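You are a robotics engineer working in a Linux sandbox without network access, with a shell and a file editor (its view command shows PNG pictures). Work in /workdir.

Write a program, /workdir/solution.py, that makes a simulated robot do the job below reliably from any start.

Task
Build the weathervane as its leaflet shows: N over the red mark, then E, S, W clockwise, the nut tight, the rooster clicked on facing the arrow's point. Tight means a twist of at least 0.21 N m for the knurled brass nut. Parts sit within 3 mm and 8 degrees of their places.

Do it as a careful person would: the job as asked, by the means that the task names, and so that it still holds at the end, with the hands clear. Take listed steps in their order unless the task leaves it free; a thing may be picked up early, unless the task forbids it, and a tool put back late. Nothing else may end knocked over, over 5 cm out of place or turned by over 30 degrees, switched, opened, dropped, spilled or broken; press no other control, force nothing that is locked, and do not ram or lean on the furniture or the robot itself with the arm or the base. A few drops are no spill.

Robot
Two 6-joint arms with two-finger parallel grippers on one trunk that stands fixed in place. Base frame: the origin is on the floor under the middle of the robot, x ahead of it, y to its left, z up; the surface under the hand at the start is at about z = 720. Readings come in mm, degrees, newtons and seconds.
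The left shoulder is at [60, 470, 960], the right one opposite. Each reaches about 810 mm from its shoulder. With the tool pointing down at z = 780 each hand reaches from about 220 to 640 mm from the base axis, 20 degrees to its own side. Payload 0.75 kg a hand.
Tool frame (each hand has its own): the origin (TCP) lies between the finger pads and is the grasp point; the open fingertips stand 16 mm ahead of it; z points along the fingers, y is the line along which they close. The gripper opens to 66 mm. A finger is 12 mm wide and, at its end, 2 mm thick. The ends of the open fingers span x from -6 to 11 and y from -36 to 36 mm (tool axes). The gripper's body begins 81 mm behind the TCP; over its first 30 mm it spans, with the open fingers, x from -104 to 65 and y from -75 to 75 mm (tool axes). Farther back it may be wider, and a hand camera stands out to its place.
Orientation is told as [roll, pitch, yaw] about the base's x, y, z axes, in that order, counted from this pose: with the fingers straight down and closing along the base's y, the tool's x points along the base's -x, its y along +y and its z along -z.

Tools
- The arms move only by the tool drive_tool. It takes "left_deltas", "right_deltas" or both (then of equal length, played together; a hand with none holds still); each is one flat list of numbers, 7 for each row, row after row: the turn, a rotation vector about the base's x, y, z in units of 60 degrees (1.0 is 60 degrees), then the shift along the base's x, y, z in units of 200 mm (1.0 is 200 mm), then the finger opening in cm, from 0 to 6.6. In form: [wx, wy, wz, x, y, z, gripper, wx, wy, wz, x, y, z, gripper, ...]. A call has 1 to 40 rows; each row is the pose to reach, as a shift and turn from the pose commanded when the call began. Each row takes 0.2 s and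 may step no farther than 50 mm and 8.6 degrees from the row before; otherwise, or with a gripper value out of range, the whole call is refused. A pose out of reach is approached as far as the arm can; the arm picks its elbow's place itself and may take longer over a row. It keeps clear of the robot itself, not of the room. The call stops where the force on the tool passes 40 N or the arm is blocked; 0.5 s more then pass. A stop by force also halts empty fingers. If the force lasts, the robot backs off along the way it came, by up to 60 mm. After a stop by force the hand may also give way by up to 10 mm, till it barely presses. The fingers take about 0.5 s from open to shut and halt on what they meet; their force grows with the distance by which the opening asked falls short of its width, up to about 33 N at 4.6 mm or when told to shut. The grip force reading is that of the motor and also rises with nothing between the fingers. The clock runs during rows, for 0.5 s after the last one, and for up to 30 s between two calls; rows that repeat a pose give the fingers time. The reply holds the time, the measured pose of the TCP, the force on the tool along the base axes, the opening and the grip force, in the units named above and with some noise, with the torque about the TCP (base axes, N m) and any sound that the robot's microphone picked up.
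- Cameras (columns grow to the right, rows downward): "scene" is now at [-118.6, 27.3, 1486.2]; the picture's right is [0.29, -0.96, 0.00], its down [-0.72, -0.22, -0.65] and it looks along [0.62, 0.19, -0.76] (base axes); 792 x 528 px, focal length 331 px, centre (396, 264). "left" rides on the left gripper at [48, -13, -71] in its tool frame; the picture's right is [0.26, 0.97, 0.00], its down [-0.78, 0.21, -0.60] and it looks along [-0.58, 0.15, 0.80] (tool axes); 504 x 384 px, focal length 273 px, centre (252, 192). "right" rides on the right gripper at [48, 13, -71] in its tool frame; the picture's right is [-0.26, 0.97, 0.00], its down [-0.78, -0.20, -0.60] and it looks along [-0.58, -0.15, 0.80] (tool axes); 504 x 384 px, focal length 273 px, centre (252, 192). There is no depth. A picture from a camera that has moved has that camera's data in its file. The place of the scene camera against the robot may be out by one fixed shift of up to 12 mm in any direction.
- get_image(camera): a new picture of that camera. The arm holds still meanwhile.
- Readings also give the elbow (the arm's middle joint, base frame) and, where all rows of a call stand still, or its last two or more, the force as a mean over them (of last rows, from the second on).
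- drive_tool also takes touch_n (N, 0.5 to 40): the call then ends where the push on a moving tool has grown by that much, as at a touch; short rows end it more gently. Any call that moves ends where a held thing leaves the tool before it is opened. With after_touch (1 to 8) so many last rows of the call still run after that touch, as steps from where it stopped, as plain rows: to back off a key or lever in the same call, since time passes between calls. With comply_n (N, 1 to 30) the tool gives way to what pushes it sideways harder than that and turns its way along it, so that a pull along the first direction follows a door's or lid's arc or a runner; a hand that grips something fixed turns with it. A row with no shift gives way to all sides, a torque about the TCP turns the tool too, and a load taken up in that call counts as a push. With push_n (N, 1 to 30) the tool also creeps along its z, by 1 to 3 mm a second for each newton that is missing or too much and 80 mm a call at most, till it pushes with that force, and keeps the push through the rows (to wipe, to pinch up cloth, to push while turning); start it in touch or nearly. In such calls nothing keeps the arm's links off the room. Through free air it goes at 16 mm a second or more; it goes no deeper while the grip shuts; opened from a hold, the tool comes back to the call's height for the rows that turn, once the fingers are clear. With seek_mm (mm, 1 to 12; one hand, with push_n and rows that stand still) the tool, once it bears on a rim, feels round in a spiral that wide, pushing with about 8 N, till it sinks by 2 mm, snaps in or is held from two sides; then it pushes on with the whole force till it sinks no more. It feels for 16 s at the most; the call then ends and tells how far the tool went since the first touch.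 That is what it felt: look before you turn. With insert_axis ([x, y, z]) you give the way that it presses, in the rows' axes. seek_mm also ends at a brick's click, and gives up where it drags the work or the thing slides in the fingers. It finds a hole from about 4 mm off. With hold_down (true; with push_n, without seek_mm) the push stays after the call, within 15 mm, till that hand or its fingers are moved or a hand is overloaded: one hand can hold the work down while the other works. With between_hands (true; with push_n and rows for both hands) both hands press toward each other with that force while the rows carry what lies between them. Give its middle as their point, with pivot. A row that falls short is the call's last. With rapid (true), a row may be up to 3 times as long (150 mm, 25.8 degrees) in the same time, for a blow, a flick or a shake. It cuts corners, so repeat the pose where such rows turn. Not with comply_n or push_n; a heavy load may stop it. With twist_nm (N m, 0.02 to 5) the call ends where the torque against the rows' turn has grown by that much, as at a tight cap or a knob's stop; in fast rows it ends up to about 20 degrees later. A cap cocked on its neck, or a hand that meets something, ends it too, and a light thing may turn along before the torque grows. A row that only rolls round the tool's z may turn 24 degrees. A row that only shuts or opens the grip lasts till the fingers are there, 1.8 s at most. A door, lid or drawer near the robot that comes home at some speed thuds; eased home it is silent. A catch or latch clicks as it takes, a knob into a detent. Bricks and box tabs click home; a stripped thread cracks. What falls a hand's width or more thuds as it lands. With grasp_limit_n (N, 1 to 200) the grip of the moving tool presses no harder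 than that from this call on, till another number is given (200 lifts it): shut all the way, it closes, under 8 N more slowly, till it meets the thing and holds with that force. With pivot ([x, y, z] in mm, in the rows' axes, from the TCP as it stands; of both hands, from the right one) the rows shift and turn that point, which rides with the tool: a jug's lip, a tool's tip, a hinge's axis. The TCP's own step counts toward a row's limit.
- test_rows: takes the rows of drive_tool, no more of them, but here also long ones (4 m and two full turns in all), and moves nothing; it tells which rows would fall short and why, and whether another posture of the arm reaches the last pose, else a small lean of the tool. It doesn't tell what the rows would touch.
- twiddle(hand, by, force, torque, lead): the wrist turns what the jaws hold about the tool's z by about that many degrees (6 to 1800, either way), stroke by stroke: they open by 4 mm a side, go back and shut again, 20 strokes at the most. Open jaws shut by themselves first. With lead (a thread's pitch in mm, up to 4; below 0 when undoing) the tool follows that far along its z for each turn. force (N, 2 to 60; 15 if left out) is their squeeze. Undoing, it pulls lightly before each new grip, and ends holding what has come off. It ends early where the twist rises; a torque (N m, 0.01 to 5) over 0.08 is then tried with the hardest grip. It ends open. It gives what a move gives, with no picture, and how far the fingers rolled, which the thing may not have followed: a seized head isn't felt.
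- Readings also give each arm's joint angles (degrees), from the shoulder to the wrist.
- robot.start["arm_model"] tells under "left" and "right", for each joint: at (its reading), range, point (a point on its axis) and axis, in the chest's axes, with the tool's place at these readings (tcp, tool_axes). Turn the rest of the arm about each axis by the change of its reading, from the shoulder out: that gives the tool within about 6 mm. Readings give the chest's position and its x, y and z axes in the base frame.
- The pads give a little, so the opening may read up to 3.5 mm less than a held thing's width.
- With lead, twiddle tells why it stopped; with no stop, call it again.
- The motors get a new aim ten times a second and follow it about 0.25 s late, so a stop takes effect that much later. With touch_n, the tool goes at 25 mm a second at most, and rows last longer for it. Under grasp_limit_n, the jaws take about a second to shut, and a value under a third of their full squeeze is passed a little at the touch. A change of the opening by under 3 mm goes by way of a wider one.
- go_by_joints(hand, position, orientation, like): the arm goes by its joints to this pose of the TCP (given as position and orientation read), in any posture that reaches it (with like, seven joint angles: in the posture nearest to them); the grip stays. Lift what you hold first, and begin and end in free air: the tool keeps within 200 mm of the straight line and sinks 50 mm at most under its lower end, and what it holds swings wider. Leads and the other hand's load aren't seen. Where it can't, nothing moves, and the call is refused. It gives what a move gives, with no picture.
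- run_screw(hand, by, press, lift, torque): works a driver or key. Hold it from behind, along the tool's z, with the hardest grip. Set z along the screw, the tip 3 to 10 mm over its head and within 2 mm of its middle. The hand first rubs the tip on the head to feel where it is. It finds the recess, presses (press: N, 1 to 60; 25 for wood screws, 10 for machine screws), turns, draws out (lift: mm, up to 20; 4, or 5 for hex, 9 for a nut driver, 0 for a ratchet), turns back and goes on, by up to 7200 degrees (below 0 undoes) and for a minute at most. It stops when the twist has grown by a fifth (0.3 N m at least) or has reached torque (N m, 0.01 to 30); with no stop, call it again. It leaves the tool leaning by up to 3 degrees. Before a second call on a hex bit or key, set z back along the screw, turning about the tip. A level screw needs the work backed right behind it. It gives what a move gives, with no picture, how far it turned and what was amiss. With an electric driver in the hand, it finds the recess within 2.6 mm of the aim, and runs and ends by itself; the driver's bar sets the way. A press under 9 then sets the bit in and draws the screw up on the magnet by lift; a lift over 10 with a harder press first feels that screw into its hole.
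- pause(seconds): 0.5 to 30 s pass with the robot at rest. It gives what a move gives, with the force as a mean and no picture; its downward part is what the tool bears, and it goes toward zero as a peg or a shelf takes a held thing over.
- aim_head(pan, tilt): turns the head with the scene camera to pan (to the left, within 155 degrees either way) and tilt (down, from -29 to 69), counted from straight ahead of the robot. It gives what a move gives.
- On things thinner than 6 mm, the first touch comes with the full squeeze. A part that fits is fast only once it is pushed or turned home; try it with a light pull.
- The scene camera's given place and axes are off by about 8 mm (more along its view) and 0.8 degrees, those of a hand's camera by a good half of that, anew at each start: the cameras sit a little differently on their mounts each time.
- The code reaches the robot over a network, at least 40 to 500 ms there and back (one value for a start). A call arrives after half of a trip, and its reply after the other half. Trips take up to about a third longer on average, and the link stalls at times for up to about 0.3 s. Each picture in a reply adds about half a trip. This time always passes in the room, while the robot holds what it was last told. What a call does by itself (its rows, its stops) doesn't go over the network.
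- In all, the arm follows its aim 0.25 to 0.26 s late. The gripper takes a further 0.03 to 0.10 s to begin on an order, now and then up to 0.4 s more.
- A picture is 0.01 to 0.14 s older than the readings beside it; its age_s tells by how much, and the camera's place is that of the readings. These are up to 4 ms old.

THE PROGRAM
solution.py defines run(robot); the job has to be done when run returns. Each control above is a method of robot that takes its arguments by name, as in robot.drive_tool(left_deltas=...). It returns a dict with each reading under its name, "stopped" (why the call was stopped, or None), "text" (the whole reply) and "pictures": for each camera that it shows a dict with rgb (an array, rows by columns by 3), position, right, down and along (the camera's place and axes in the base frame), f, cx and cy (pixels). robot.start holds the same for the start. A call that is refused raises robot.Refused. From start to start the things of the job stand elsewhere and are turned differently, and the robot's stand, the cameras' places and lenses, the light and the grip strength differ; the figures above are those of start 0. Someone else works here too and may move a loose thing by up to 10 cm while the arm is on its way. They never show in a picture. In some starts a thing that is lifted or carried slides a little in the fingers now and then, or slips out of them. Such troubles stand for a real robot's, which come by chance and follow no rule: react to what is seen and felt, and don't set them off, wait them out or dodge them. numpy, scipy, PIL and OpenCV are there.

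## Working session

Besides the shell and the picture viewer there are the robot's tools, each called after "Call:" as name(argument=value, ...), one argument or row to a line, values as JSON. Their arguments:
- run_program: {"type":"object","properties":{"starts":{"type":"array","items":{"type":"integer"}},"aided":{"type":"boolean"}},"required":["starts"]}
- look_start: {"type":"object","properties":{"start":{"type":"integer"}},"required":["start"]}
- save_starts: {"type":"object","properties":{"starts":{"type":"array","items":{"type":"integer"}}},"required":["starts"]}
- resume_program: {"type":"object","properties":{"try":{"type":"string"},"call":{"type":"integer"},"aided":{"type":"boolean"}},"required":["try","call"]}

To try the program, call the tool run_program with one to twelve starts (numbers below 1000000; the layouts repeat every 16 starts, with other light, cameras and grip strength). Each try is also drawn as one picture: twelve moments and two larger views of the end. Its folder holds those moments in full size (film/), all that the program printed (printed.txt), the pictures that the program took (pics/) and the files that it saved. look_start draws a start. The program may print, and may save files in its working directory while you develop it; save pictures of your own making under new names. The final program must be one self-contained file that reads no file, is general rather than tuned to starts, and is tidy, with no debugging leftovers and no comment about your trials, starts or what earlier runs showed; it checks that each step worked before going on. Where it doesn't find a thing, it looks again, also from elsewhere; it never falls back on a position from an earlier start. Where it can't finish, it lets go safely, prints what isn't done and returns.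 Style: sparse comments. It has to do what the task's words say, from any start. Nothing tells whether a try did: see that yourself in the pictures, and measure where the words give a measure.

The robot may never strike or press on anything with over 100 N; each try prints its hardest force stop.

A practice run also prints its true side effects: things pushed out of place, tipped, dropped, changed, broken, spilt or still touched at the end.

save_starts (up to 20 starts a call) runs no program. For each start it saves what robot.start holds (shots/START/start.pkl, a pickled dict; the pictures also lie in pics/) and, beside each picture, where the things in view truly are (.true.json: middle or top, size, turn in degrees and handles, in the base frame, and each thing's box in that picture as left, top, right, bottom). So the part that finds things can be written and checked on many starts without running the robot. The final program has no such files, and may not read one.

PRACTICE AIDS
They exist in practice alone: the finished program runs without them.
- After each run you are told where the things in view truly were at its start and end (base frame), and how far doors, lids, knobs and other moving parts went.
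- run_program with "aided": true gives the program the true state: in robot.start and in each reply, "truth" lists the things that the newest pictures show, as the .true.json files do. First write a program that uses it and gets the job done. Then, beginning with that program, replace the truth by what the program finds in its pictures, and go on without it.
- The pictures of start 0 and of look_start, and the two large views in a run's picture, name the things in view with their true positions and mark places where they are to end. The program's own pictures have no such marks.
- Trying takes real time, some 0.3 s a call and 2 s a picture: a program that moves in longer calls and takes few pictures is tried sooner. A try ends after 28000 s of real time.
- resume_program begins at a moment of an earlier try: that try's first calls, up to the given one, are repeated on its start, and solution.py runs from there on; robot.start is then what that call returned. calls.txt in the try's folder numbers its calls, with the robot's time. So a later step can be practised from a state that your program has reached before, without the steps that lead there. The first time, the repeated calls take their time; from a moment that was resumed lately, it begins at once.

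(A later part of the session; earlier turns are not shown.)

```bash
cd /workdir/dev; cat p7_plan.py
```

```text
# ---------------------------------------------------------------- choosing grips and places

PAD = np.array([2.5, 0.0, 9.0])
FLIP, ACROSS, QUARTERS, ROUND = (0, 180), (90, 270), (0, 90, 180, 270), tuple(range(0, 360, 15))
HOLDS = {
    # where the pads go (x, z), the part's width there, its turns against the hand, a cost
    "base": [(0, 47, 7.8, QUARTERS, 0), (0, 65, 7.8, QUARTERS, 1.5)],
    "cupola": [(0, 34, 56, QUARTERS, 0)],
    "roof": [(0, 30, 22, QUARTERS, 0)],
    "large ball": [(0, 16, 36, ROUND, 0), (0, 18.5, 36, ROUND, 4)],
    "cross": [(0, 15, 24, QUARTERS, 0)],
    "small ball": [(0, 12, 27, ROUND, 0), (0, 14.5, 27, ROUND, 4)],
    "nut": [(0, 11, 27.5, ROUND, 0), (0, 15, 27.5, ROUND, 4)],
    "N": [(0, 37, 5, FLIP, 0), (0, 41, 27, ACROSS, 3)],
    "E": [(0, 37, 5, FLIP, 0), (0, 47, 24.4, ACROSS, 3)],
    "S": [(0, 37, 5, FLIP, 0), (0, 43, 26, ACROSS, 4)],
    "W": [(0, 37, 5, FLIP, 0), (0, 49, 37.4, ACROSS, 3)],
    "arrow": [(0, 13, 18, (0, 15, -15, 30, -30, 180, 165, 195, 150, 210), 0), (0, 32.5, 5.5, ROUND, 4)]
             + [(x, 19, 5, FLIP, 2 + abs(x) / 25) for x in (-50, -25, 25, 50, 72)],
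    "rooster": [(0, 48, 6.5, FLIP, 0), (0, 58, 6.5, FLIP, 1.5)],
}
FLAT_HOLDS = {
    # for parts that lie flat: where the fingertips go (x, z), the width, the line of closing, the height over the ground
    "N": [(0, 30, 26.8, 0, 2.35), (13.5, 31.7, 36.7, 90, 2.35), (-13.5, 31.7, 36.7, 90, 2.35)],
    "E": [(0, 15.5, 27.8, 0, 2.35), (0, 47, 23.6, 0, 2.35), (0, 25.2, 50.4, 90, 2.35)],
    "S": [(0, 15.5, 27.8, 0, 2.35), (0, 25, 25.4, 0, 2.35), (0, 25.2, 50.4, 90, 2.35)],
    "W": [(0, 15.5, 27.8, 0, 2.35), (0, 48.5, 37.2, 0, 2.35), (13.5, 31.7, 37, 90, 2.35), (-13.5, 31.7, 37, 90, 2.35)],
    "arrow": [(0, 8, 17.7, 0, 8.85)] + [(x, 18.7, 4.9, 90, 7) for x in (-45, -20, 20, 45)],
    "rooster": [(0, 9, 15.7, 0, 7.85), (-8.5, 46.5, 32.4, -70, 5)],
}
TUMBLES = {"cupola": (90,), "roof": (129, 180), "large ball": (50, 90), "small ball": (50, 90), "cross": (180,),
           "nut": (50, 90, 180)} | dict.fromkeys(FLAT_HOLDS, (90, -90))
REVERSIBLE = ("cupola", "large ball", "small ball", "nut")
SYMMETRY = {name: HOLDS[name][0][3] for name in ("cupola", "roof", "large ball", "cross", "small ball", "nut", "W")} | {"block": FLIP}
STACK = {"cupola": 20, "roof": 72, "large ball": 106, "cross": 134, "small ball": 150, "nut": 170}
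NUT_LOOSE, ARROW_SEAT, ROOSTER_SEAT, PIN, TAB = 176.0, 188.0, 23.0, 11.0, 12.0
SLOTS = {name: rz(turn) @ shift(SLOT_RADIUS, 0, 16 - TAB) @ rz(facing)
         for name, turn, facing in zip(LETTERS, (-90, 180, 90, 0), (180, 180, 0, 0))}
ORDER = [*STACK, *LETTERS, "arrow", "rooster"]
BULK = {"base": [(57, 57, 0, 20), (4, 4, 0, 205)], "cupola": [(28, 28, 20, 72)], "roof": [(36, 36, 72, 85), (18, 18, 85, 106)],
        "large ball": [(17, 17, 106, 134)], "cross": [(77, 7, 134, 150)], "W": [(83, 3, 150, 188)]}
RELAY, TURNING = 6.0, 0.45


def alike(name, pose):
    """The poses in which the part looks the same as in this one."""
    return pose @ np.array([rz(turn) for turn in SYMMETRY.get(name, (0,))])


def needs(name):
    """The parts that have to be on before this one."""
    return list(STACK) if name in LETTERS else ORDER[:ORDER.index(name)]


def place(name):
    """Where the leaflet shows a part, seen from the base."""
    if name in LETTERS:
        return raised(SLOTS[name], STACK["cross"])
    return shift(0, 0, STACK.get(name, ARROW_SEAT + ROOSTER_SEAT * (name == "rooster")))


@cache
def assembly(names):
    """The base with these parts in their places, as one shape."""
    solids = [apply(place(name), solid) for name in names for solid in SHAPES[name].solids]
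    return Shape(UNMARKED.solids + solids, step=2.0) if names else UNMARKED


def attitudes(name, tilts, step, tip=rx):
    """Poses in which the part rests on the plane z = 0, tipped over by each of the tilts and turned in steps."""
    shape, turns, poses = SHAPES[name], SYMMETRY.get(name), []
    for tilt in tilts:
        middle, corners = apply(tip(tilt), shape.middle), apply(tip(tilt), shape.corners)
        rest = shift(*-middle[:2] * bool(tilt), -corners[:, 2].min()) @ tip(tilt)
        poses += [rz(yaw) @ rest for yaw in np.arange(0, turns[1] if turns and tilt % 180 == 0 else 360, step)]
    return poses


def upturned(name, pose):
    return pose @ shift(0, 0, SHAPES[name].high[2]) @ rx(180)


def seat(name, scene):
    """Where a part has to go, given how the part that carries it stands."""
    if name in LETTERS:
        return scene["cross"] @ rz(90 * round(wrap(heading(scene["base"]) - heading(scene["cross"])) / 90)) @ SLOTS[name]
    return raised(scene["arrow"], ROOSTER_SEAT) if name == "rooster" else scene["base"] @ place(name)


def gates(name):
    """The heights over its place at which a part meets something that it has to slip onto or into."""
    if name in LETTERS or name == "rooster":
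        return [PIN if name == "rooster" else TAB]
    height = place(name)[2, 3]
    return [top - height for top in (ROD_TOP, LEDGE) if top > height]


def without(scene, name):
    return {other: pose for other, pose in scene.items() if other != name}


def foreseen(scene, site, name):
    """The scene with the base on the site and everything mounted that comes before this part."""
    return {**scene, "base": site, **{done: site @ place(done) for done in ORDER[:ORDER.index(name)]}}


def over_nut(base, height, turn=0.0):
    """The tool's pose that holds the nut from above with its bottom at this height."""
    return base @ raised(rz(turn), height + 11 + PAD[2]) @ ry(180)


class Plan:
    """One way to take a part and bring it to a goal; grip is the tool's pose in the part's frame."""

    def __init__(self, arm, grip, width, goal):
        self.arm, self.grip, self.width, self.goal = arm, grip, width, goal
        self.opening = min(OPEN, width + 13)


@cache
def grips_for(name):
    """All the tool poses in which the part can be held, with their widths and costs."""
    rows = []
    for x, z, width, turns, cost in HOLDS[name]:
        fingers = np.concatenate([FINGER_SKIN[s] + (0, s * (width / 2 + 0.8), 0) for s in (-1, 1)])
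        most = 100 if name in ("nut", *LETTERS) else 80
        for turn, tilt in product(turns, range(-most, most + 1, 5)):
            inset, drop = (12, 0) if name == "cupola" else (9, 1.5) if name == "cross" and abs(tilt) >= 25 else (0, 0)
            grip = shift(x, 0, z - drop) @ rz(turn) @ shift(-inset * np.sign(tilt), 0, 0) @ pointing(0, tilt) @ shift(*-PAD)
            if SHAPES[name].gap(apply(grip, fingers), 1) > 0:
                rows.append((grip, width, cost + (tilt / 40) ** 2 + 0.3 * (tilt < 0)))
    for (x, z, width, line, height), turn, side, slant in product(FLAT_HOLDS.get(name, ()), ACROSS, (-1, 1), range(-48, 49, 8)):
        grip = shift(x, 0, z) @ ry(line) @ rz(turn) @ pointing(0, 90 * side + slant) @ shift(*-PAD)
        down = np.sign(grip[1, 2])
        beyond = (down * apply(grip, FINGERS[1].corners)[:, 1]).max() - height + 1.3
        rows.append((shift(0, -down * max(beyond, 0), 0) @ grip, width, 9 + bool(line) + (slant / 30) ** 2))
    for turn, side in product(ROUND if name in REVERSIBLE else (), ACROSS):
        height = SHAPES[name].high[2]
        rows.append((shift(0, 0, height / 2) @ rz(turn) @ rx(side) @ shift(*-PAD), height, 9))
    return [np.array(column) for column in zip(*rows)]


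def awkward(arm, tools, rise=30):
    lowest = (tools[..., 2, :3] @ HOUSING.solids[0][1].T).min(-1) + tools[..., 2, 3]
    return np.where(lowest > TABLE, strain(arm.solve([tools, backed(tools, 45), raised(tools, rise)])).max(0), np.inf)


class Planner:
    """Searches arms, grips and goals for the least awkward way that is in reach and clear."""

    def __init__(self, rig, name, scene, rise=30):
        self.arms, self.name, self.start, self.rise, self.memo = rig.arms, name, scene[name], rise, {}
        self.rooms = {arm: Room(rig, arm, without(scene, name), others=()) for arm in rig.arms}
        self.grips, self.widths, self.costs = grips_for(name)
        self.tried = rig.parts[name].tried

    def repeats(self, arm):
        """For each grip, a cost for being like those that the arm has already tried on the part where it now is."""
        tools = self.start @ self.grips
        return sum(6 * np.exp(-((tools - tool)[:, :3] ** 2).sum(1) @ (2.5, 2.5, 2.5, 0.001)) for by, tool in self.tried if by is arm)

    def tight(self, arm, tools, opening, part_pose=None):
        """A cost for how closely the hand passes things along a line of tool poses."""
        path = arm.line(tools, 16)
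        if path is None:
            return np.inf
        gap, room, count = 14, self.rooms[arm], 2 * len(FINGER_SKIN[1])
        for q in path:
            points = arm.skin(arm.frames(q), opening)
            gap = min(gap, room.gap(points[count:], gap + 2) - 2)
            gap = min(gap, 4 * room.gap(points[:count], 4)) if gap >= 3 else gap
            if part_pose is not None and gap >= 3:
                points, shape = apply(inv(part_pose), points), SHAPES[self.name]
                gap = min(gap, shape.gap(points[count:], gap), 8 * shape.gap(points[:count], 2))
            if gap < 3:
                return np.inf
        return ((14 - gap) / 6) ** 2 + 0.3 * strain(path).max()

    def end_cost(self, plan, taking):
        """A cost for coming to the part with open fingers and lifting it, or for lowering it and leaving."""
        pose, rise = (self.start, 30) if taking else (plan.goal, self.rise)
        arm, tool = plan.arm, pose @ plan.grip
        key = arm, plan.width, (tool[:3].round(2) + 0.0).tobytes()
        if key not in self.memo:
            cost = self.tight(arm, [tool, backed(tool, 45)], plan.opening, pose)
            self.memo[key] = cost if cost == np.inf else cost + self.tight(arm, [tool, raised(tool, rise)], plan.width)
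        return self.memo[key]

    def ease(self, arm, poses, taking, picks, exact):
        """For each of the picked grips, the cost at the best of the poses; only if exact is the room around them heeded."""
        costs = awkward(arm, poses[:, None] @ self.grips[picks], self.rise)
        least = costs.min(0, initial=np.inf)
        for i in np.flatnonzero(least < np.inf) if exact else ():
            plans = (Plan(arm, self.grips[picks[i]], self.widths[picks[i]], poses[k]) for k in np.argsort(costs[:, i])[:1 if taking else 3])
            least[i] += next((cost for cost in (self.end_cost(plan, taking) for plan in plans) if cost < np.inf), np.inf)
        return least

    def best(self, goals, most=30.0, extra=0.0):
        """The cheapest plan to any of the goals (poses of the part), or None."""
        costs = np.array([self.costs + self.repeats(arm) + awkward(arm, self.start @ self.grips)
                          + awkward(arm, goals[:, None] @ self.grips, self.rise) for arm in self.arms])
        costs += np.reshape(extra, (-1, 1))
        stage = np.zeros(costs.shape, int)
        while costs.min() < most:
            a, g, k = np.unravel_index(costs.argmin(), costs.shape)
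            plan = Plan(self.arms[a], self.grips[k], self.widths[k], goals[g])
            if stage[a, g, k] == 2:
                plan.cost = costs[a, g, k]
                return plan
            entries = (a, g, k) if stage[a, g, k] else (a, slice(None), k)
            costs[entries] += self.end_cost(plan, not stage[a, g, k]) - 0.3
            stage[entries] += 1
        return None


def seats(name, scene):
    """The poses in which a part may go on; the arrow can be turned on its pin afterwards."""
    return alike("nut" if name == "arrow" else name, seat(name, scene))


def mounting(rig, name, scene, most=30.0):
    return Planner(rig, name, scene, gates(name)[0] + 20).best(seats(name, scene), most, 3.5 * np.sign(ROUND) if name == "arrow" else 0)


def adapted(rig, plan, rise, turns):
    """The goal after the least of the turns at which the hand can reach it with the grip that it really has, or None."""
    part = plan.arm.held
    planner = Planner(rig, part.name, rig.scene(), rise)
    goals = (plan.goal @ rz(turn) for turn in sorted(turns, key=lambda turn: abs(wrap(turn))))
    return next((goal for goal in goals if planner.end_cost(Plan(plan.arm, inv(part.local), plan.width, goal), False) < np.inf), None)


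def crowding(name, points):
    """A cost for a hand's points, seen from the base, coming near what is mounted before this part."""
    before = ORDER[:ORDER.index(name)] + ["base"]
    x, y, z = np.abs(points[..., 0]), np.abs(points[..., 1]), points[..., 2]
    far, near = np.maximum(x, y), np.minimum(x, y)
    gap = np.min([np.maximum(np.maximum(far - a, near - b), np.maximum(low - z, z - high)).min(-1, initial=99)
                  for part in BULK if part in before for a, b, low, high in BULK[part]], 0)
    return np.where(gap < 4, np.inf, (np.maximum(16 - gap, 0) / 6) ** 2)


def outlook(rig, name, scene, sites):
    """For each site of the base, roughly what it would cost to mount the part from where it lies."""
    planner = Planner(rig, name, {other: pose for other, pose in scene.items() if other not in ["base"] + ORDER[:ORDER.index(name)]})
    places, backs, least = alike(name, place(name)), np.linalg.inv(sites), np.full(len(sites), np.inf)
    places = places[::len(places) // 6 or 1]
    for arm in rig.arms:
        hand = np.concatenate([BODY_SKIN[arm.sign][::3], *(FINGER_SKIN[s][::8] + (0, 12 * s, 0) for s in (-1, 1))])
        hand = np.r_[hand, hand - (0, 0, 45)]
        costs = planner.costs + awkward(arm, planner.start @ planner.grips)
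        picks = np.argsort(costs)[:(costs < (14 if name in LETTERS else RELAY)).sum()]
        for k in picks[::len(picks) // 20 or 1]:
            grip = planner.grips[k]
            cost = costs[k] + planner.end_cost(Plan(arm, grip, planner.widths[k], None), True)
            cost += crowding(name, apply(places[0] @ grip, hand[:len(hand) // 2])) if name in LETTERS else 0
            if cost < np.inf:
                cost = cost + awkward(arm, sites[:, None] @ places @ grip, gates(name)[0] + 20).min(1)
                better, points = cost < least, apply(planner.start @ grip, hand)
                points = points[points[:, 2] < sites[0, 2, 3] + ROD_TOP + 15]
                cost = cost[better] + crowding(name, points @ backs[better, :3, :3].swapaxes(1, 2) + backs[better, None, :3, 3])
                least[better] = np.minimum(least[better], cost)
    return least


def board_spots(board, xs, ys):
    return apply(board, [(x, y, BOARD_TOP) for x in xs for y in ys])


def holder_points(board):
    return apply(board, np.concatenate([rect(28, 16, 21, x, y) for x, y in HOLDERS]))


def haul(start, goal):
    """The poses through which a part is shoved. The base turns by its rod only on the move, so it may go to and fro."""
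    distance, angle = apart(start, goal)
    legs = 1 if distance < 12 or angle < TURNING * distance else 3 if angle < 3 * TURNING * distance else 5
    poses = np.array(blend(start, goal, 6 * legs))
    shares = 1 - np.abs(np.arange(1, len(poses) + 1) / 6 % 2 - 1)
    poses[:, :3, 3] = start[:3, 3] + shares[:, None] * (goal - start)[:3, 3]
    return poses


def can_haul(start, site):
    distance, angle = apart(start, site)
    return angle < 4 or (distance > 24 and angle < 5 * TURNING * distance)


def slab_gap(start, site, points):
    """How near the base's slab comes to the points while it slides to the site."""
    backs = np.linalg.inv(haul(start, site))
    return np.abs(points @ backs[:, :2, :3].swapaxes(1, 2) + backs[:, None, :2, 3]).max(2).min() - 57


def in_the_way(scene, site, name):
    points, base = apply(scene[name], SHAPES[name].points[::6]), scene["base"]
    return site is not base and slab_gap(base, site, points) < min(15, slab_gap(base, base, points) - 1)


def nut_strain(rig, sites):
    return np.min([strain(arm.solve(over_nut(sites, NUT_LOOSE + 35, turn))) for arm in rig.arms for turn in QUARTERS], 0)


def rate_sites(rig, scene):
    """Poses that the base can be slid to, and roughly what the job would cost there."""
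    base, board = scene["base"], scene["board"]
    loose = [name for name in ORDER if name in scene]
    spots = np.array([frame(p, base[:3, :3]) for p in [base[:3, 3], *board_spots(board, range(-180, 181, 20), range(-80, 81, 20))]])
    reach = nut_strain(rig, spots)
    sites, costs = [], []
    for k, turn in product(np.flatnonzero(reach < 1.5), range(-60, 61, 15)):
        site = spots[k] @ rz(turn) if k or turn else base
        edge = (np.abs(apply(inv(board) @ site, rect(114, 114, 0))[:, :2]) - (270, 140)).max()
        if site is base or (edge < 12 and can_haul(base, site) and slab_gap(base, site, holder_points(board)) > 15):
            near = [name for name in loose if apart(scene[name], blend(base, site, 2)[0])[0] < 110 + SHAPES[name].radius + apart(base, site)[0] / 2]
            moved = [name for name in near if in_the_way(scene, site, name)]
            if len(moved) < 3:
                sites.append((site, moved))
                costs.append(6 * reach[k] + apart(base, site)[0] / 100 + abs(turn) / 90 + 2 * (site is not base))
    for name in set(loose) - {"arrow"} if sites else ():
        direct = np.minimum(outlook(rig, name, scene, np.array([site for site, _ in sites])), 30 if name in LETTERS else RELAY + 2)
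        costs += np.where([name in moved for _, moved in sites], RELAY + 2, direct)
    return [site for site, _ in sites], np.array(costs)


def free_poses(name, scene, site, tilts=(0,)):
    """Poses on the board in which the part would rest clear of everything, with their costs."""
    shape, rests = SHAPES[name], attitudes(name, tilts, 15 if SYMMETRY.get(name) is QUARTERS and not any(tilts) else 30)
    others = [apply(pose, SHAPES[other].points[::5]) for other, pose in scene.items() if other not in (name, "board")]
    others += [holder_points(scene["board"])] + [apply(pose, SHAPES["base"].points[::12]) for pose in blend(scene["base"], site, 4)]
    tree = cKDTree(np.concatenate(others)[:, :2])
    poses = np.array([frame(p) @ rest for p in board_spots(scene["board"], range(-225, 226, 25), range(-100, 101, 25)) for rest in rests])
    outline = shape.points[::len(shape.points) // 40]
    points = outline @ poses[:, :2, :3].swapaxes(1, 2) + poses[:, None, :2, 3]
    gaps = np.minimum(tree.query(points)[0], points[..., 0] - TRUNK_PLATE.high[0] + 10).min(1)
    distances = np.linalg.norm(poses[:, :2, 3] - site[:2, 3], axis=1)
    fine = (gaps > 20) & (distances > 100)
    return poses[fine], (np.maximum(50 - gaps, 0) / 20)[fine] ** 2 + (np.maximum(180 - distances, 0) / 35)[fine] ** 2


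def holder_poses(board):
    return np.array([board @ shift(x, y, BOARD_TOP) @ rz(turn) for x, y in HOLDERS for turn in FLIP])


def resting_places(name, scene, site, flat=False):
    """Where the part can be put upright (a letter: in a free holder), or else lying as it does now, with the costs."""
    if flat:
        return free_poses(name, scene, site, [min(TUMBLES[name], key=lambda tilt: np.linalg.norm((rx(tilt) - scene[name])[2, :3]))]
                          if name in FLAT_HOLDS else [tilt for tilt in TUMBLES[name] if tilt not in (50, 180)] or TUMBLES[name])
    if name not in LETTERS:
        return free_poses(name, scene, site)
    poses = [pose for pose in holder_poses(scene["board"]) if all(apart(pose, other)[0] > 20 for other in without(scene, name).values())]
    return np.reshape(poses, (-1, 4, 4)), np.zeros(len(poses))


def putting_down(rig, arm, scene):
    """A plan that puts down what the hand holds, or None."""
    name, grip = arm.held.name, inv(arm.held.local)
    poses, costs = resting_places(name, scene, scene["base"])
    poses, planner = alike(name, poses[:, None]).reshape(-1, 4, 4), Planner(rig, name, scene)
    costs = np.repeat(costs, len(SYMMETRY.get(name, (0,)))) + awkward(arm, poses @ grip)
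    plans = [Plan(arm, grip, arm.plan.width, poses[k]) for k in np.argsort(costs)[:200:1 + len(costs) // 500] if costs[k] < np.inf]
    return next((plan for plan in plans if planner.end_cost(plan, False) < np.inf), None)


def hindrance(rig, name, scene, site, poses):
    """For each pose of the part, a cost for standing where the hands pass with the parts that come before it."""
    lanes, outline = [np.zeros((1, 3))], SHAPES[name].points[::len(SHAPES[name].points) // 60]
    for other in needs(name):
        plan = other in scene and not rig.parts[other].built and mounting(rig, other, foreseen(without(scene, name), site, other), 16)
        for pose, back in product((scene[other], plan.goal), (0, 45)) if plan else ():
            lanes.append(plan.arm.skin(plan.arm.frames(plan.arm.solve(backed(pose @ plan.grip, back))), plan.opening))
    gaps = cKDTree(np.concatenate(lanes)).query(outline @ poses[:, :3, :3].swapaxes(1, 2) + poses[:, None, :3, 3], distance_upper_bound=30)[0]
    return (np.maximum(30 - gaps.min(1), 0) / 7) ** 2


def staging(rig, name, scene, site, flat=False):
    """A plan that stands the part (or lays it flat) on a spot from which it can be mounted on the site, or None."""
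    lying, ahead = lean(scene[name]) > 25, foreseen(scene, site, name)
    if flat and not lying:
        return None
    planner, mounter = Planner(rig, name, scene), Planner(rig, name, ahead, gates(name)[0] + 20)
    poses, costs = resting_places(name, scene, site, flat)
    picks = np.arange(len(planner.grips))
    picks = picks[(picks % (7 if SYMMETRY.get(name) is ROUND else 3 if name == "arrow" else 2) == 0) | (lying & (planner.costs >= 9))]
    leaving = [planner.ease(arm, alike(name, scene[name]), True, picks, lying and name in FLAT_HOLDS) for arm in rig.arms]
    if not len(poses) or np.min(leaving) == np.inf:
        return None
    first, second = [], []
    for arm, away in zip(rig.arms, leaving):
        there = np.array([planner.costs[picks] + awkward(arm, pose @ planner.grips[picks]) for pose in poses])
        goals = seats(name, ahead) if lying else alike(name, seat(name, ahead))
        arriving = mounter.ease(arm, goals, False, picks, flat)
        if flat:
            stands, prices = resting_places(name, scene, site)
            arriving = np.minimum(arriving, RELAY + planner.ease(arm, stands[np.argsort(prices)[:150]], False, picks, True))
        first.append((there + away).min(1))
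        second.append((there + arriving).min(1))
    costs += np.min(first, 0) + 1.5 * np.min(second, 0) + hindrance(rig, name, scene, site, poses)
    for _ in range(14):
        if costs.min() < np.inf:
            pose = poses[costs.argmin()]
            plan = planner.best(alike(name, pose), 16 + 20 * lying)
            if plan and (mounting(rig, name, {**ahead, name: pose}, 30 if lying or name in LETTERS else RELAY)
                         or flat and staging(rig, name, {**scene, name: pose}, site)):
                return plan
            similar = (poses[:, :3, :3] * pose[:3, :3]).sum((1, 2)) > 2.6
            costs += 4 * similar * (np.linalg.norm(poses[:, :2, 3] - pose[:2, 3], axis=1) < 40)
            costs[(poses == pose).all((1, 2))] = np.inf
    return None


def shoving(rig, name, scene, goal):
    """A plan that slides or turns a part to the goal without lifting it, or None."""
    plan = Planner(rig, name, scene, 10).best(goal[None])
    poses = [scene[name], *haul(scene[name], goal)]
    return plan if plan and plan.arm.line([pose @ plan.grip for pose in poses], 16) is not None else None


def obstacle(rig, name, scene):
    """The name of a loose part that keeps the hands from mounting this one, or None."""
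    others = [other for other in ORDER if other in scene and other != name and not rig.parts[other].built]
    others.sort(key=lambda other: min(apart(scene[other], scene[end])[0] for end in (name, "base")))
    for other in others[:5]:
        rest = without(scene, other)
        helps = mounting(rig, name, rest) or any(staging(rig, name, rest, scene["base"], flat) for flat in (False, True))
        if helps and staging(rig, other, scene, scene["base"]):
            return other
    return None


def easiest_letter(rig, names, scene):
    plans = [(mounting(rig, name, scene), name) for name in names]
    return min(plans, key=lambda option: option[0].cost if option[0] else np.inf)


def rehearse(rig, scene, site):
    """What building on the site would cost, and which parts would first have to be set elsewhere."""
    scene, relays = dict(scene), []
    cleared = {name: pose for name, pose in scene.items() if name not in ORDER or not in_the_way(scene, site, name)}
    if site is not scene["base"] and not shoving(rig, "base", cleared, site):
        return 2000, []
    cost, ahead, letters = 0.0, foreseen(scene, site, "N"), [name for name in LETTERS if name in scene]
    while letters:
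        plan, name = easiest_letter(rig, letters, ahead)
        if plan is None and (len(letters) > 1 or not staging(rig, name, ahead, site)):
            return 1000 + 100 * len(letters), []
        cost += plan.cost + 3 * max(0, plan.cost - RELAY) if plan else 35
        ahead[name] = site @ place(name)
        letters.remove(name)
    for name in sorted(set(ORDER) & set(scene) - set(LETTERS), key=lambda name: (name != "cross", ORDER.index(name))):
        blocking = in_the_way(scene, site, name)
        plan = None if blocking else mounting(rig, name, foreseen(scene, site, name), 16)
        relay = staging(rig, name, scene, site) if plan is None or plan.cost > RELAY + 3 or lean(scene[name]) > 25 else None
        if relay:
            scene[name] = relay.goal
            relays.append(name)
        cost += RELAY + 2 if relay else plan.cost if plan else 2000 if blocking else 100
    return cost, relays


def choose_site(rig, scene):
    """Where on the board to build, so that the arms can do every step, and which parts to move first."""
    (sites, costs), tried = rate_sites(rig, scene), []
    while len(tried) < min(len(sites), 14) and (len(tried) < 2 or min(tried)[0] > 45 + 3 * len(tried)):
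        k = costs.argmin()
        cost, relays = rehearse(rig, scene, sites[k])
        tried.append((cost + 2 * (sites[k] is not scene["base"]) + 8 * nut_strain(rig, sites[k]), k, relays))
        costs += [8 * math.exp(-(d / 35) ** 2 - (a / 25) ** 2) for d, a in (apart(sites[k], site) for site in sites)]
    cost, k, relays = min(tried, default=(np.inf, None, []))
    return (sites[k], relays) if cost < 2000 else (scene["base"], [])
```

```bash
cd /workdir/dev; cat p8_find.py
```

```text
# ---------------------------------------------------------------- finding the parts

SEARCH = ("cross", "cupola", "roof", "rooster", "arrow", "large ball", "small ball", "nut")
STANDING, TUMBLED, PROPPED = range(3)
DISTANT = ((2, 5), (2, 3), (1, 2), (1, 1.5))
CLOSE_UPS = ((-35, 60), (35, 55), (0, 80), (-10, 45), (60, 70), (-60, 70))
TOUR = (((0, 70), 40, 40, 240), ((-180, 100), 0, 70, 290), ((-170, -90), -40, 80, 290), ((0, 70), -50, 65, 230), ((140, 30), 0, 50, 330))
DIRECTIONS = np.array([apply(rz(137.508 * k) @ ry(math.degrees(math.acos(1 - (k + 0.5) / 150))), UP) for k in range(300)], np.float32)
RIM = np.concatenate([np.linspace(a, b, 8)[1:-1] for a, b in zip(rect(2, 2, 0), np.roll(rect(2, 2, 0), 1, 0))])
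PAINT = {SHAPES["board"]: (RIM * (279, 149, 0), RIM * (261, 131, 0) + (0, 0, BOARD_TOP), 0.05),
         UNMARKED: (RIM * (85, 85, 0), RIM * (45, 45, 0) + (0, 0, 20), 0.03)}


@cache
def sketches(shape):
    """For each direction of sight, evenly spread points and tangents of the edges that show."""
    rows = []
    for direction in DIRECTIONS:
        i, contour = shape.outline(shape.middle + (250 + 2 * shape.radius) * direction)
        length = np.cumsum(np.linalg.norm(np.cross(shape.along[i], direction), axis=1) * np.where(contour, 1, 0.6))
        i = i[np.searchsorted(length, (np.arange(120) + 0.5) / 120 * length[-1])]
        rows.append([shape.points[i], shape.along[i]])
    return np.array(rows, np.float32)


def rate(shape, poses, shots, reach, every=1):
    """How well the shape's edges agree with all the shots, for many poses at once."""
    sketch, total, seen = sketches(shape)[:, :, ::every], np.zeros(len(poses)), np.full(len(poses), 0.45)
    for shot in shots:
        view, local = shot.view, (inv(shot.camera) @ poses).astype(np.float32)
        middles = local[:, :3, :3] @ shape.middle.astype(np.float32) + local[:, :3, 3]
        k = np.flatnonzero((middles[:, 2] > 60) & view.holds(view.project(middles), -0.7 * shape.radius))
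        turns = local[k, :3, :3]
        lines = sketch[((middles[k, None] @ turns)[:, 0] @ DIRECTIONS.T).argmin(1)]
        (x, y, z), (dx, dy, dz) = (turns[:, None] @ lines.swapaxes(2, 3)).transpose(1, 2, 0, 3)
        depth = np.maximum(z + local[k, 2, 3:], 1)
        x, y = (x + local[k, 0, 3:]) / depth, (y + local[k, 1, 3:]) / depth
        bins = (np.arctan2(dx - x * dz, y * dz - dy) * (BINS / np.pi) + (BINS + 0.5)).astype(np.int32) % BINS
        u, v = (np.clip(c * view.f + float(middle + 0.5), 0, size - 1).astype(np.int32)
                for c, middle, size in zip((x, y), view.centre, view.size.tolist()))
        pixels = v * view.size[0] + u
        free, weight = shot.free.take(pixels), np.minimum(shot.range / middles[k, 2], 1.2) ** 2
        total[k] += weight * (view.response(reach).take(bins * shot.free.size + pixels) * free).mean(1) / 120
        seen[k] += weight * free.mean(1)
    return total / seen + paint(shape, poses, shots)


def leaders(poses, values, count, distance, angle):
    """The indices of the best poses that differ from each other."""
    values, picks = values.copy(), []
    for _ in range(count):
        picks.append(values.argmax())
        best = poses[picks[-1]]
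        near = np.linalg.norm(poses[:, :3, 3] - best[:3, 3], axis=1) < distance
        values[near & ((poses[:, :3, :3] * best[:3, :3]).sum((1, 2)) >= 1 + 2 * math.cos(angle * DEG) - 1e-6)] = -9
    return picks


def climb(shape, poses, shots, stages, tilts=0):
    """Moves each pose about at random to where it agrees best; stages are (reach, mm). Tilts may vary where told."""
    rng = np.random.default_rng(0)
    freedom = np.ones((len(poses), 1, 6))
    freedom[:, 0, 2:5] = np.reshape(tilts, (-1, 1))
    freedom[..., 3:] *= 1.5 / shape.radius
    for reach, size in stages:
        steps = rng.normal(size=(80, 6)) * np.linspace(0, 1.3 * size, 80)[:, None] * freedom
        cloud = np.repeat(poses[:, None], 80, 1)
        cloud[..., :3, :3] = Rotation.from_rotvec(steps[..., 3:].reshape(-1, 3)).as_matrix().reshape(-1, 80, 3, 3) @ cloud[..., :3, :3]
        cloud[..., :3, 3] += steps[..., :3] + (poses[:, None, :3, :3] - cloud[..., :3, :3]) @ shape.middle
        values = rate(shape, cloud.reshape(-1, 4, 4), shots, reach, 2 if reach > 2 else 1).reshape(len(poses), -1)
        poses = cloud[np.arange(len(poses)), values.argmax(1)]
    return poses, values.max(1)


def sweep(shape, spots, rests, shots, reach, count=24):
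    """The best few of all the poses that have one of the attitudes on one of the spots."""
    found = []
    for rest in rests:
        poses = np.repeat(rest[None], len(spots), 0)
        poses[:, :3, 3] += spots
        poses = poses[np.argsort(-rate(shape, poses, shots, reach, 9))[:100 + len(poses) // 10]]
        values = rate(shape, poses, shots, reach, 2)
        found += [(poses[k], values[k]) for k in leaders(poses, values, max(4, count // len(rests)), 14, 180)]
    poses, values = map(np.array, zip(*found))
    return poses[leaders(poses, values, count, 14, 20)]


def bearings(name, kind):
    """The attitudes to search for. A propped part leans on something or stands on an edge."""
    step = min(30 if SYMMETRY.get(name) is ROUND else 15, 700 / SHAPES[name].radius)
    if kind != PROPPED:
        return attitudes(name, TUMBLES[name] if kind == TUMBLED else (0,), step)
    tilts = (30, 60, -30, -60) if name in FLAT_HOLDS else (25, 65, 155)
    return attitudes(name, tilts, step) + attitudes(name, (90, -90, 180) if name in LETTERS else (), step, ry)


def grid(xs, ys, step, z):
    return np.array([(x, y, z) for x in np.arange(*xs, step) for y in np.arange(*ys, step)], float)


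def redness(shot, poses, points):
    """How much redder than green the shot is at the points of each pose; NaN where it can't tell."""
    local = inv(shot.camera) @ poses
    pixels = shot.view.project(points @ local[:, :3, :3].swapaxes(1, 2) + local[:, None, :3, 3])
    u, v = np.moveaxis(np.clip(pixels.round(), 0, shot.view.size - 1).astype(int), -1, 0)
    red, green, _ = np.moveaxis(shot.view.rgb[v, u] + 10.0, -1, 0)
    return np.where(shot.free[v, u], (red - green) / (red + green), np.nan)


def paint(shape, poses, shots):
    """How well the colours agree: a grey board on a reddish table, a green base on the board."""
    if shape not in PAINT:
        return 0
    redder, greener, most = PAINT[shape]
    steps = [np.nan_to_num(redness(shot, poses, redder) - redness(shot, poses, greener)) for shot in shots]
    return 0.4 * np.clip(np.array(steps) / most, -1, 1).mean((0, 2))


class Shot:
    """A picture (of a hand, or else of the head) with the arms' postures at the time."""

    def __init__(self, rig, arm=None):
        self.arm, self.range = arm, 280.0 if arm else 1000.0
        self.view = rig.snap(arm) if arm else View(rig.robot.get_image(camera="scene")["pictures"]["scene"])
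        self.postures = [(other.q, other.opening) for other in rig.arms]
        self.settle(rig)

    def settle(self, rig, parts=True):
        """Notes where the camera was by all that is known now, and which pixels show nothing known."""
        self.camera = self.arm.camera.pose() if self.arm else self.view.told
        self.covers = rig.covers(self.camera)
        self.free = np.zeros(self.view.size[::-1], np.uint8)
        self.free[3:-3, 3:-3] = 1
        self.hide(TRUNK_PLATE.solids, np.eye(4))
        for shape, pose in (solid for arm in rig.arms for solid in arm.solids()):
            self.hide(shape.solids, pose)
        self.open = cv2.erode(self.free, np.ones((21, 21), np.uint8))
        for part in rig.known() * parts:
            self.hide(part.shape.solids[part.name == "board":], part.pose())

    def shows(self, points):
        """Which of the points lie near enough and clear of the hands."""
        local = apply(inv(self.camera), points)
        u, v = np.clip(self.view.project(local).round(), 0, self.view.size - 1).astype(int).T
        return (local[:, 2] > 60) & (np.linalg.norm(local, axis=1) < 480) & (self.open[v, u] > 0)

    def hide(self, solids, pose):
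        for solid in solids:
            corners = apply(inv(self.camera) @ pose, solid.reshape(-1, 3))
            ahead, behind = corners[corners[:, 2] > 10], corners[corners[:, 2] <= 10]
            cuts = [a + (b - a) * (a[2] - 10) / (a[2] - b[2]) for a in ahead for b in behind]
            if len(ahead):
                hull = cv2.convexHull(self.view.project(np.array([*ahead, *cuts])).round().astype(np.int32))
                cv2.fillConvexPoly(self.free, hull, 0)
                cv2.polylines(self.free, [hull], True, 0, 4)


class Finder:
    def __init__(self, rig):
        self.rig, self.parts, self.shots = rig, rig.parts, []
        self.board, self.base = rig.parts["board"], rig.parts["base"]
        self.head, self.closer = None, cycle(CLOSE_UPS)

    def stand_on_board(self, part):
        local = inv(self.board.pose()) @ part.pose()
        self.rig.belief.expect(self.board, part, shift(*local[:2, 3], BOARD_TOP) @ rz(heading(local)), spread(50, 0.2, 0.1, 50))

    def visit(self, arm, target, bearing, dip, distance):
        """Takes a picture of a point from a direction that is counted from the arm's own."""
        x, y, _ = target - arm.origin[:3, 3]
        wanted = apply(rz(math.degrees(math.atan2(y, x)) + bearing * arm.sign) @ ry(dip), (1, 0, 0))
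        with suppress(Trouble):
            self.rig.park(self.rig.other(arm))
        if self.rig.face(arm, target[None], (distance, distance + 50, distance + 100), lambda sights: 12 * (1 - sights @ wanted), but=[self.base]):
            self.shots.append(Shot(self.rig, arm))

    def nearer_arm(self, point):
        return min(self.rig.arms, key=lambda arm: np.linalg.norm(point - arm.origin[:3, 3]))

    def inspect(self, point, distance=210):
        for _ in range(2):
            self.visit(self.nearer_arm(point), point, *next(self.closer), distance)

    def tour(self):
        for arm in self.rig.arms:
            for (x, y), *direction in TOUR:
                self.visit(arm, apply(self.board.pose(), (x * arm.sign, y, 30)), *direction)

    def fill_gaps(self):
        """Looks at the places that fewer than two shots show."""
        spots = self.spots(step=30, margin=-25) + (0, 0, 10)
        spots = spots[spots[:, 0] > TRUNK_PLATE.high[0] + 50]
        near = np.linalg.norm(spots[:, None] - spots, axis=2) < 100
        tries = np.zeros(len(spots))
        for _ in range(5):
            seen = np.sum([shot.shows(spots) for shot in self.shots], 0)
            gaps = near @ (np.maximum(2 - seen, 0) * (tries < 2))
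            if gaps.max() > 7:
                spot = spots[gaps.argmax()]
                self.visit(self.nearer_arm(spot), spot, *next(self.closer), 290)
                tries += near[gaps.argmax()]

    def replay(self, shots):
        """Yields the shots, each time with the arms set as they stood then."""
        now = [(arm.q, arm.opening) for arm in self.rig.arms]
        for shot in [*shots, None]:
            for arm, (q, opening) in zip(self.rig.arms, shot.postures if shot else now):
                arm.joints.read(q)
                arm.tool.fade(0.0, FLEX)
                arm.tool.local, arm.opening = np.eye(4), opening
            if shot:
                yield shot

    def refresh(self):
        for shot in self.replay(self.shots):
            shot.settle(self.rig)

    def refine(self, part, least=SURE):
        for shot in self.replay(self.shots):
            self.rig.fit(shot.arm.camera, shot.view, part, least, 0.3)

    def overview(self, spots):
        """The head's picture, and the poses in it that look most like the base with its stack."""
        for arm in self.rig.arms:
            self.rig.park(arm)
        shot = Shot(self.rig)
        shot.settle(self.rig, False)
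        return shot, sweep(assembly(self.rig.stack()), spots, [rz(yaw) for yaw in range(0, 90, 7)], [shot], 2)

    def spot_base(self):
        for pan, tilt in ((0, 52), (25, 55), (-20, 55), (10, 62)):
            shot, poses = self.overview(grid((250, 700), (-300, 400), 7, TABLE + BOARD_TOP))
            poses, values = climb(UNMARKED, poses, [shot], DISTANT)
            if values.max() > 0.5:
                return shot, poses[values.argmax()]
            self.rig.call("aim_head", pan=pan, tilt=tilt)
        raise Trouble("the base is nowhere to be seen")

    def find_board(self, shots, middle, reach, yaws):
        """Finds the board, which lies under the base with its long side toward the robot."""
        base = self.base.pose()
        spots = grid((-reach, reach), (-reach, reach), min(9, reach / 8), base[2, 3] - BOARD_TOP) + (*middle[:2], 0)
        poses = sweep(self.board.shape, spots, [rz(yaw) for yaw in yaws], shots, 4, 40)
        poses, values = climb(self.board.shape, poses, shots, ((4, 5), (4, 3), (2, 2), (2, 1)))
        self.board.set(self.base, inv(base) @ poses[values.argmax()], spread(3, 0.3, 0.2, 0.8))
        self.board.attach(None)

    def surest_first(self, shots, fit):
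        """Takes in the best fits first, as they guide the others; returns the shots that gave one."""
        left = list(shots)
        for least, share in ((0.7, 0.7), (0.66, 0.6), (0.62, 0.5), (0.56, 0.3)):
            for shot in self.replay(left):
                found = fit(shot.arm.camera, shot.view, least=least, share=share)
                if found and found.score > least:
                    left.remove(shot)
        return [shot for shot in shots if shot not in left]

    def calibrate(self, shots):
        """Learns the errors of arms and cameras from the fingers and the base."""
        for shot in self.replay(shots):
            self.rig.fit_fingers(shot.arm, shot.view)
        return self.surest_first(shots, partial(self.rig.fit, part=self.base, shape=UNMARKED))

    def relocate(self):
        """Fits the base and the board anew in the shots, as either may have slid."""
        self.base.loosen(spread(4, 0, 0, 5))
        self.board.loosen(spread(5, 0, 0, 1.2))
        self.surest_first(self.shots, self.rig.fit_vane)
        self.refine(self.base, 0.5)
        for shot in self.replay(self.shots):
            self.rig.fit(shot.arm.camera, shot.view, self.board, 0.5, doubt=spread(12, 0, 0, 3))
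        if not self.rig.stack():
            self.find_mark()
        self.refresh()

    def glance(self):
        """Looks from both hands where the base and the board now are."""
        self.shots = []
        for arm in self.rig.arms:
            self.visit(arm, apply(self.base.pose(), (0, 0, 20)), 0, 60, 330)
        self.relocate()
        self.shots = []

    def find_mark(self):
        """Turns the base's model by quarters so that its mark lies where the shots show red."""
        self.base.known = False
        self.refresh()
        poses = np.array([self.base.pose() @ rz(turn) for turn in QUARTERS])
        red = np.array([redness(shot, poses, rect(14, 5, 20, 0, -39)).mean(1) for shot in self.shots])
        red = np.nansum(red - red.mean(1, keepdims=True), 0)
        self.base.set(self.board, inv(self.board.pose()) @ poses[red.argmax()], spread(1, 0.2, 0.1, 0.5))
        self.base.attach(None)

    def overhang(self, points):
        """How far points lie outside the board's edge."""
        return (np.abs(apply(inv(self.board.pose()), points)[..., :2]) - (270, 140)).max(-1)

    def spots(self, step=6, margin=0, ramp=18):
        """Points on the board, on the base's slab and on the table around them."""
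        spots = apply(self.board.pose(), grid((-330 - margin, 345 + margin), (-190 - margin, 280 + margin), step, 0))
        spots[:, 2] += np.interp(self.overhang(spots), (0, ramp), (BOARD_TOP, 0))
        spots[:, 2] += 20 * (np.abs(apply(inv(self.base.pose()), spots)[:, :2]).max(1) < 57)
        return spots

    def judge(self, part, pose, shots=None):
        """The share of the part's edges that the shots show if it stands about so, and their length."""
        found = length = 0.0
        for shot in shots or self.shots:
            covers = [cover for cover in shot.covers if cover[0] is not part.shape]
            fit = measure(shot.view, part.shape, inv(shot.camera) @ pose, spread(0.8, 0.8, 1, 1.5), covers)
            if fit:
                found, length = found + fit.score * fit.trace.length, length + fit.trace.length
        return found / (length + 120), length

    def perches(self, name):
        """Poses in which a part stands in a holder, or on its seat or on the way down to it."""
        poses = list(holder_poses(self.board.pose())) * (name in LETTERS)
        if name in ORDER and all(self.parts[other].built for other in needs(name)):
            turns = range(0, 360, 6) if name in ("arrow", "rooster") else (0,) if SYMMETRY.get(name) is ROUND else range(0, 360, 15)
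            goal = seat(name, self.rig.scene())
            poses += [raised(goal, height) @ rz(turn) for height in np.arange(0, gates(name)[0] + 2, 3) for turn in turns]
        return np.array(poses)

    def sharpen(self, part, poses, tilts):
        """The poses, each moved to where it agrees best, with their scores; none may lie within another part."""
        poses, _ = climb(part.shape, poses, self.shots, ((2, 3), (2, 2), (2, 1.4), (2, 1), (1, 0.7)), tilts)
        others = [self.parts[name] for name in ORDER if self.parts[name].known and not self.parts[name].built]

        def taken(pose):
            return any(other.shape.contains(apply(inv(other.pose()) @ pose, part.shape.middles), 2).mean() > 0.3 for other in others)

        return [(0.0 if taken(pose) else self.judge(part, pose)[0], pose) for pose in poses]

    def candidates(self, part, spots, kind):
        """The likeliest poses of one kind for a part on one of the spots."""
        shape, shots, perches = part.shape, self.shots, self.perches(part.name)
        held = part.name in LETTERS and kind == STANDING and not part.lost
        poses = np.zeros((0, 4, 4)) if held else sweep(shape, spots, bearings(part.name, kind), shots, 4, 40 if kind == PROPPED else 20)
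        tilts = (kind != STANDING) | part.lost | (np.abs(self.overhang(poses[:, :3, 3])) < shape.radius)
        if len(perches) and kind == STANDING:
            poses = np.r_[poses, perches[leaders(perches, rate(shape, perches, shots, 2, 2), 4, 5, 20)]]
            tilts = np.r_[tilts, [0.4] * 4]
        poses, values = climb(shape, poses, shots, ((4, 4), (4, 3), (2, 3), (2, 2)), tilts)
        picks = leaders(poses, values, 7, 8, 40 if SYMMETRY.get(part.name) is ROUND else 15)
        return self.sharpen(part, poses[picks], np.maximum(tilts[picks], 0.15))

    def levelled(self, part, pose):
        """If the part rests about flat on the board or the table: its exact pose there and its doubt, else None."""
        middle, local = apply(pose, part.shape.middle), inv(self.board.pose()) @ pose
        over = self.overhang(middle)
        for tilt in (0, 90, -90) if part.name in LETTERS else (0,):
            flat = rz(heading(local @ rx(-tilt))) @ rx(tilt)
            flat[:2, 3] = (apply(local, part.shape.middle) - apply(flat, part.shape.middle))[:2]
            flat[2, 3] = BOARD_TOP * (over < 0) - apply(flat, part.shape.corners)[:, 2].min()
            distance, angle = apart(flat @ frame(part.shape.middle), local @ frame(part.shape.middle))
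            if angle < 6 + 3 * bool(tilt) and distance < 4 and not -4 < over < part.shape.radius:
                return flat, adjoint(rx(-tilt)) @ spread(2, 0.4, 0.4, 3) @ adjoint(rx(-tilt)).T
        return None

    def accept(self, part, pose):
        """Takes a find for true; what lies on the board slides with it."""
        if part.name in REVERSIBLE and pose[2, 2] < 0:
            pose = upturned(part.name, pose)
        flat = self.levelled(part, pose)
        part.set(*(self.board, *flat) if flat else (None, pose, spread(2, 2, 3, 3)))
        part.attach(self.board if self.overhang(pose[:3, 3]) < 0 and pose[2, 3] < TABLE + 60 else None)
        self.refine(part)
        self.refresh()

    def find(self, part, rounds):
        """Searches the shots for a part, a lost one first near its last place, and takes close-ups of doubtful finds."""
        last, found, inspected = part.pose(), [], []

        def merit(find):
            score, pose = find
            distance, angle = apart(pose, last) if part.lost else (0, 0)
            return score - 0.04 * (lean(pose) > 30) - 0.06 * (distance > 300) + 0.04 * (part.lost and distance < 15 and angle < 30)

        if part.lost and last[2, 3] > TABLE + 100 and np.linalg.norm((last - self.base.pose())[:2, 3]) < 90:
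            inspected.append(apply(last, part.shape.middle))
            self.inspect(inspected[0])
        for k in range(rounds):
            if k == 1 and part.lost:
                self.fill_gaps()
            found = self.sharpen(part, np.array([pose for _, pose in found[:5]]), 0.6) if found else []
            nearby = part.lost and k < 3
            for kind in (STANDING, TUMBLED, PROPPED)[:2 + nearby]:
                if max(map(merit, found), default=0) < (0.7 if nearby and part.name in LETTERS else 0.55 if k else CLEAR):
                    spots = self.spots(ramp=18 if kind == STANDING else 4)
                    near = np.linalg.norm(spots[:, :2] - last[:2, 3], axis=1) < (110 if kind == PROPPED else 150)
                    found += self.candidates(part, spots[near] if nearby and near.any() else spots, kind)
            found.sort(key=merit, reverse=True)
            middles = [apply(pose, part.shape.middle) for _, pose in found]
            fresh = [middle for middle in middles if all(np.linalg.norm(middle - other) > 30 for other in inspected)]
            score, pose = found[0]
            looked = not fresh or fresh[0] is not middles[0]
            plain = part.name not in LETTERS and self.levelled(part, pose)
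            if max(score, merit(found[0])) > (0.52 if looked else CLEAR if plain else 0.68) and merit(found[0]) > 0.47:
                return self.accept(part, pose)
            if k < rounds - 1:
                inspected.append(fresh[0] if fresh and k % 3 != 2 else middles[0])
                self.inspect(inspected[-1])

    def find_all(self, parts):
        """The plain finds come first, so that they can't be taken for the doubtful ones."""
        for rounds, part in product((1, 7)[len(parts) == 1:], parts):
            if not part.known:
                self.find(part, rounds)

    def read_letters(self, shots):
        """Assigns letters to the holders as the shots show them; they are likelier to face the robot."""
        letters, poses = [self.parts[name] for name in LETTERS], holder_poses(np.eye(4))
        for letter in letters:
            letter.known = False
        self.refresh()
        scores = np.array([[self.judge(letter, self.board.pose() @ pose, shots)[0] for pose in poses] for letter in letters])
        scores = scores.reshape(4, 4, 2) + (0.02, 0)
        for i, k in zip(*linear_sum_assignment(-scores.max(2))):
            if scores[i, k].max() > 0.36:
                letters[i].set(self.board, poses[2 * k + scores[i, k].argmax()], spread(0.8, 0.3, 1.5, 2))
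        self.refresh()

    def find_letters(self):
        """Reads the letters in the holders from the front."""
        middle, count = apply(self.board.pose(), (*np.mean(HOLDERS, 0), 42)), len(self.shots)
        arm = self.nearer_arm(middle)
        x, y, _ = middle - arm.origin[:3, 3]
        front = wrap(heading(self.board.pose()) + 90 - math.degrees(math.atan2(y, x))) * arm.sign
        for aside, turn in ((-35, 15), (35, -15), (0, 0)):
            self.visit(arm, middle + aside * self.board.pose()[:3, 0], front + turn, 40, 180)
        self.read_letters(self.shots[count:] or self.shots)
        for name in LETTERS:
            if self.parts[name].known:
                self.refine(self.parts[name])

    def missing(self):
        return [self.parts[name] for name in (*SEARCH, *LETTERS) if not self.parts[name].known]

    def find_block(self):
        """A block behind the board, if it is there, has to be kept clear of."""
        spots = self.spots()
        score, pose = max(self.candidates(self.parts["block"], spots[self.overhang(spots) > 30], STANDING), key=lambda found: found[0])
        if score > 0.54:
            self.accept(self.parts["block"], pose)

    def survey(self):
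        """Finds everything for the first time, and calibrates the arms on the way."""
        rig = self.rig
        for arm in rig.arms:
            arm.anchor()
            arm.swing([arm.home])
        overview, first = self.spot_base()
        self.base.set(None, first, spread(12, 0.3, 0.2, 3))
        overview.settle(rig)
        self.find_board([overview], first[:3, 3], 220, np.arange(-165, -14, 2.5))
        rig.searching = True
        for arm in rig.arms:
            self.visit(arm, apply(first, (0, 0, 20)), 0, 55, 300)
        shots, self.board.known = self.calibrate(self.shots), False
        self.refresh()
        overview.camera = self.base.pose() @ inv(first) @ overview.camera
        self.find_board([overview, *shots], self.base.pose()[:3, 3], 220, np.arange(-165, -14, 2.5))
        self.tour()
        self.calibrate([shot for shot in self.shots if shot not in shots])
        board, self.board.known, self.base.known = self.board.pose(), False, False
        self.refresh()
        self.find_board(self.shots, board[:3, 3], 40, heading(board) + np.arange(-3, 3.1, 1))
        self.find_mark()
        self.refine(self.board)
        self.refine(self.base)
        self.head = self.base.pose() @ inv(first @ rz(90 * round(wrap(heading(self.base.pose()) - heading(first)) / 90)))
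        self.refresh()
        self.fill_gaps()
        self.find_block()
        self.read_letters(self.shots)
        self.find_all([self.parts[name] for name in SEARCH])
        rig.searching = bool(self.missing())
        self.find_letters()
        self.shots = []

    def follow_base(self):
        """Checks by the head's picture whether the base has been moved."""
        before = self.base.pose()
        (x, y, z), reach = (inv(self.head) @ before)[:3, 3], 120 if self.rig.stack() else 210
        shot, poses = self.overview(grid((x - reach, x + reach + 1), (y - reach, y + reach + 1), 6, z))
        poses, values = climb(assembly(self.rig.stack()), np.r_[poses, [inv(self.head) @ before]], [shot], DISTANT)
        best = self.head @ poses[values.argmax()]
        if values.max() > values[-1] + 0.1:
            turn = wrap(heading(best) - heading(before), 90)
            self.base.put(None, frame((*best[:2, 3], before[2, 3]), before[:3, :3]) @ rz(turn), spread(7, 0.3, 0.2, 3))

    def absent(self, part, least):
        """Whether the shots show the part's place well enough, and too few of its edges there."""
        score, length = self.judge(part, part.pose())
        return length > 60 and score < least * length / (length + 120)

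    def take_stock(self):
        """Looks over everything anew; parts that aren't where they were are searched for."""
        self.rig.searching, self.shots = True, []
        self.follow_base()
        self.tour()
        self.relocate()
        for part in [self.parts[name] for name in ORDER]:
            if part.known and not (part.built and part.name in STACK) and self.absent(part, 0.36 if part.built else 0.44):
                part.lose()
        self.refresh()
        self.find_all(self.missing())
        for part in self.missing():
            raise Trouble("the %s is nowhere to be seen" % part.name)
        self.rig.searching, self.shots = False, []
```

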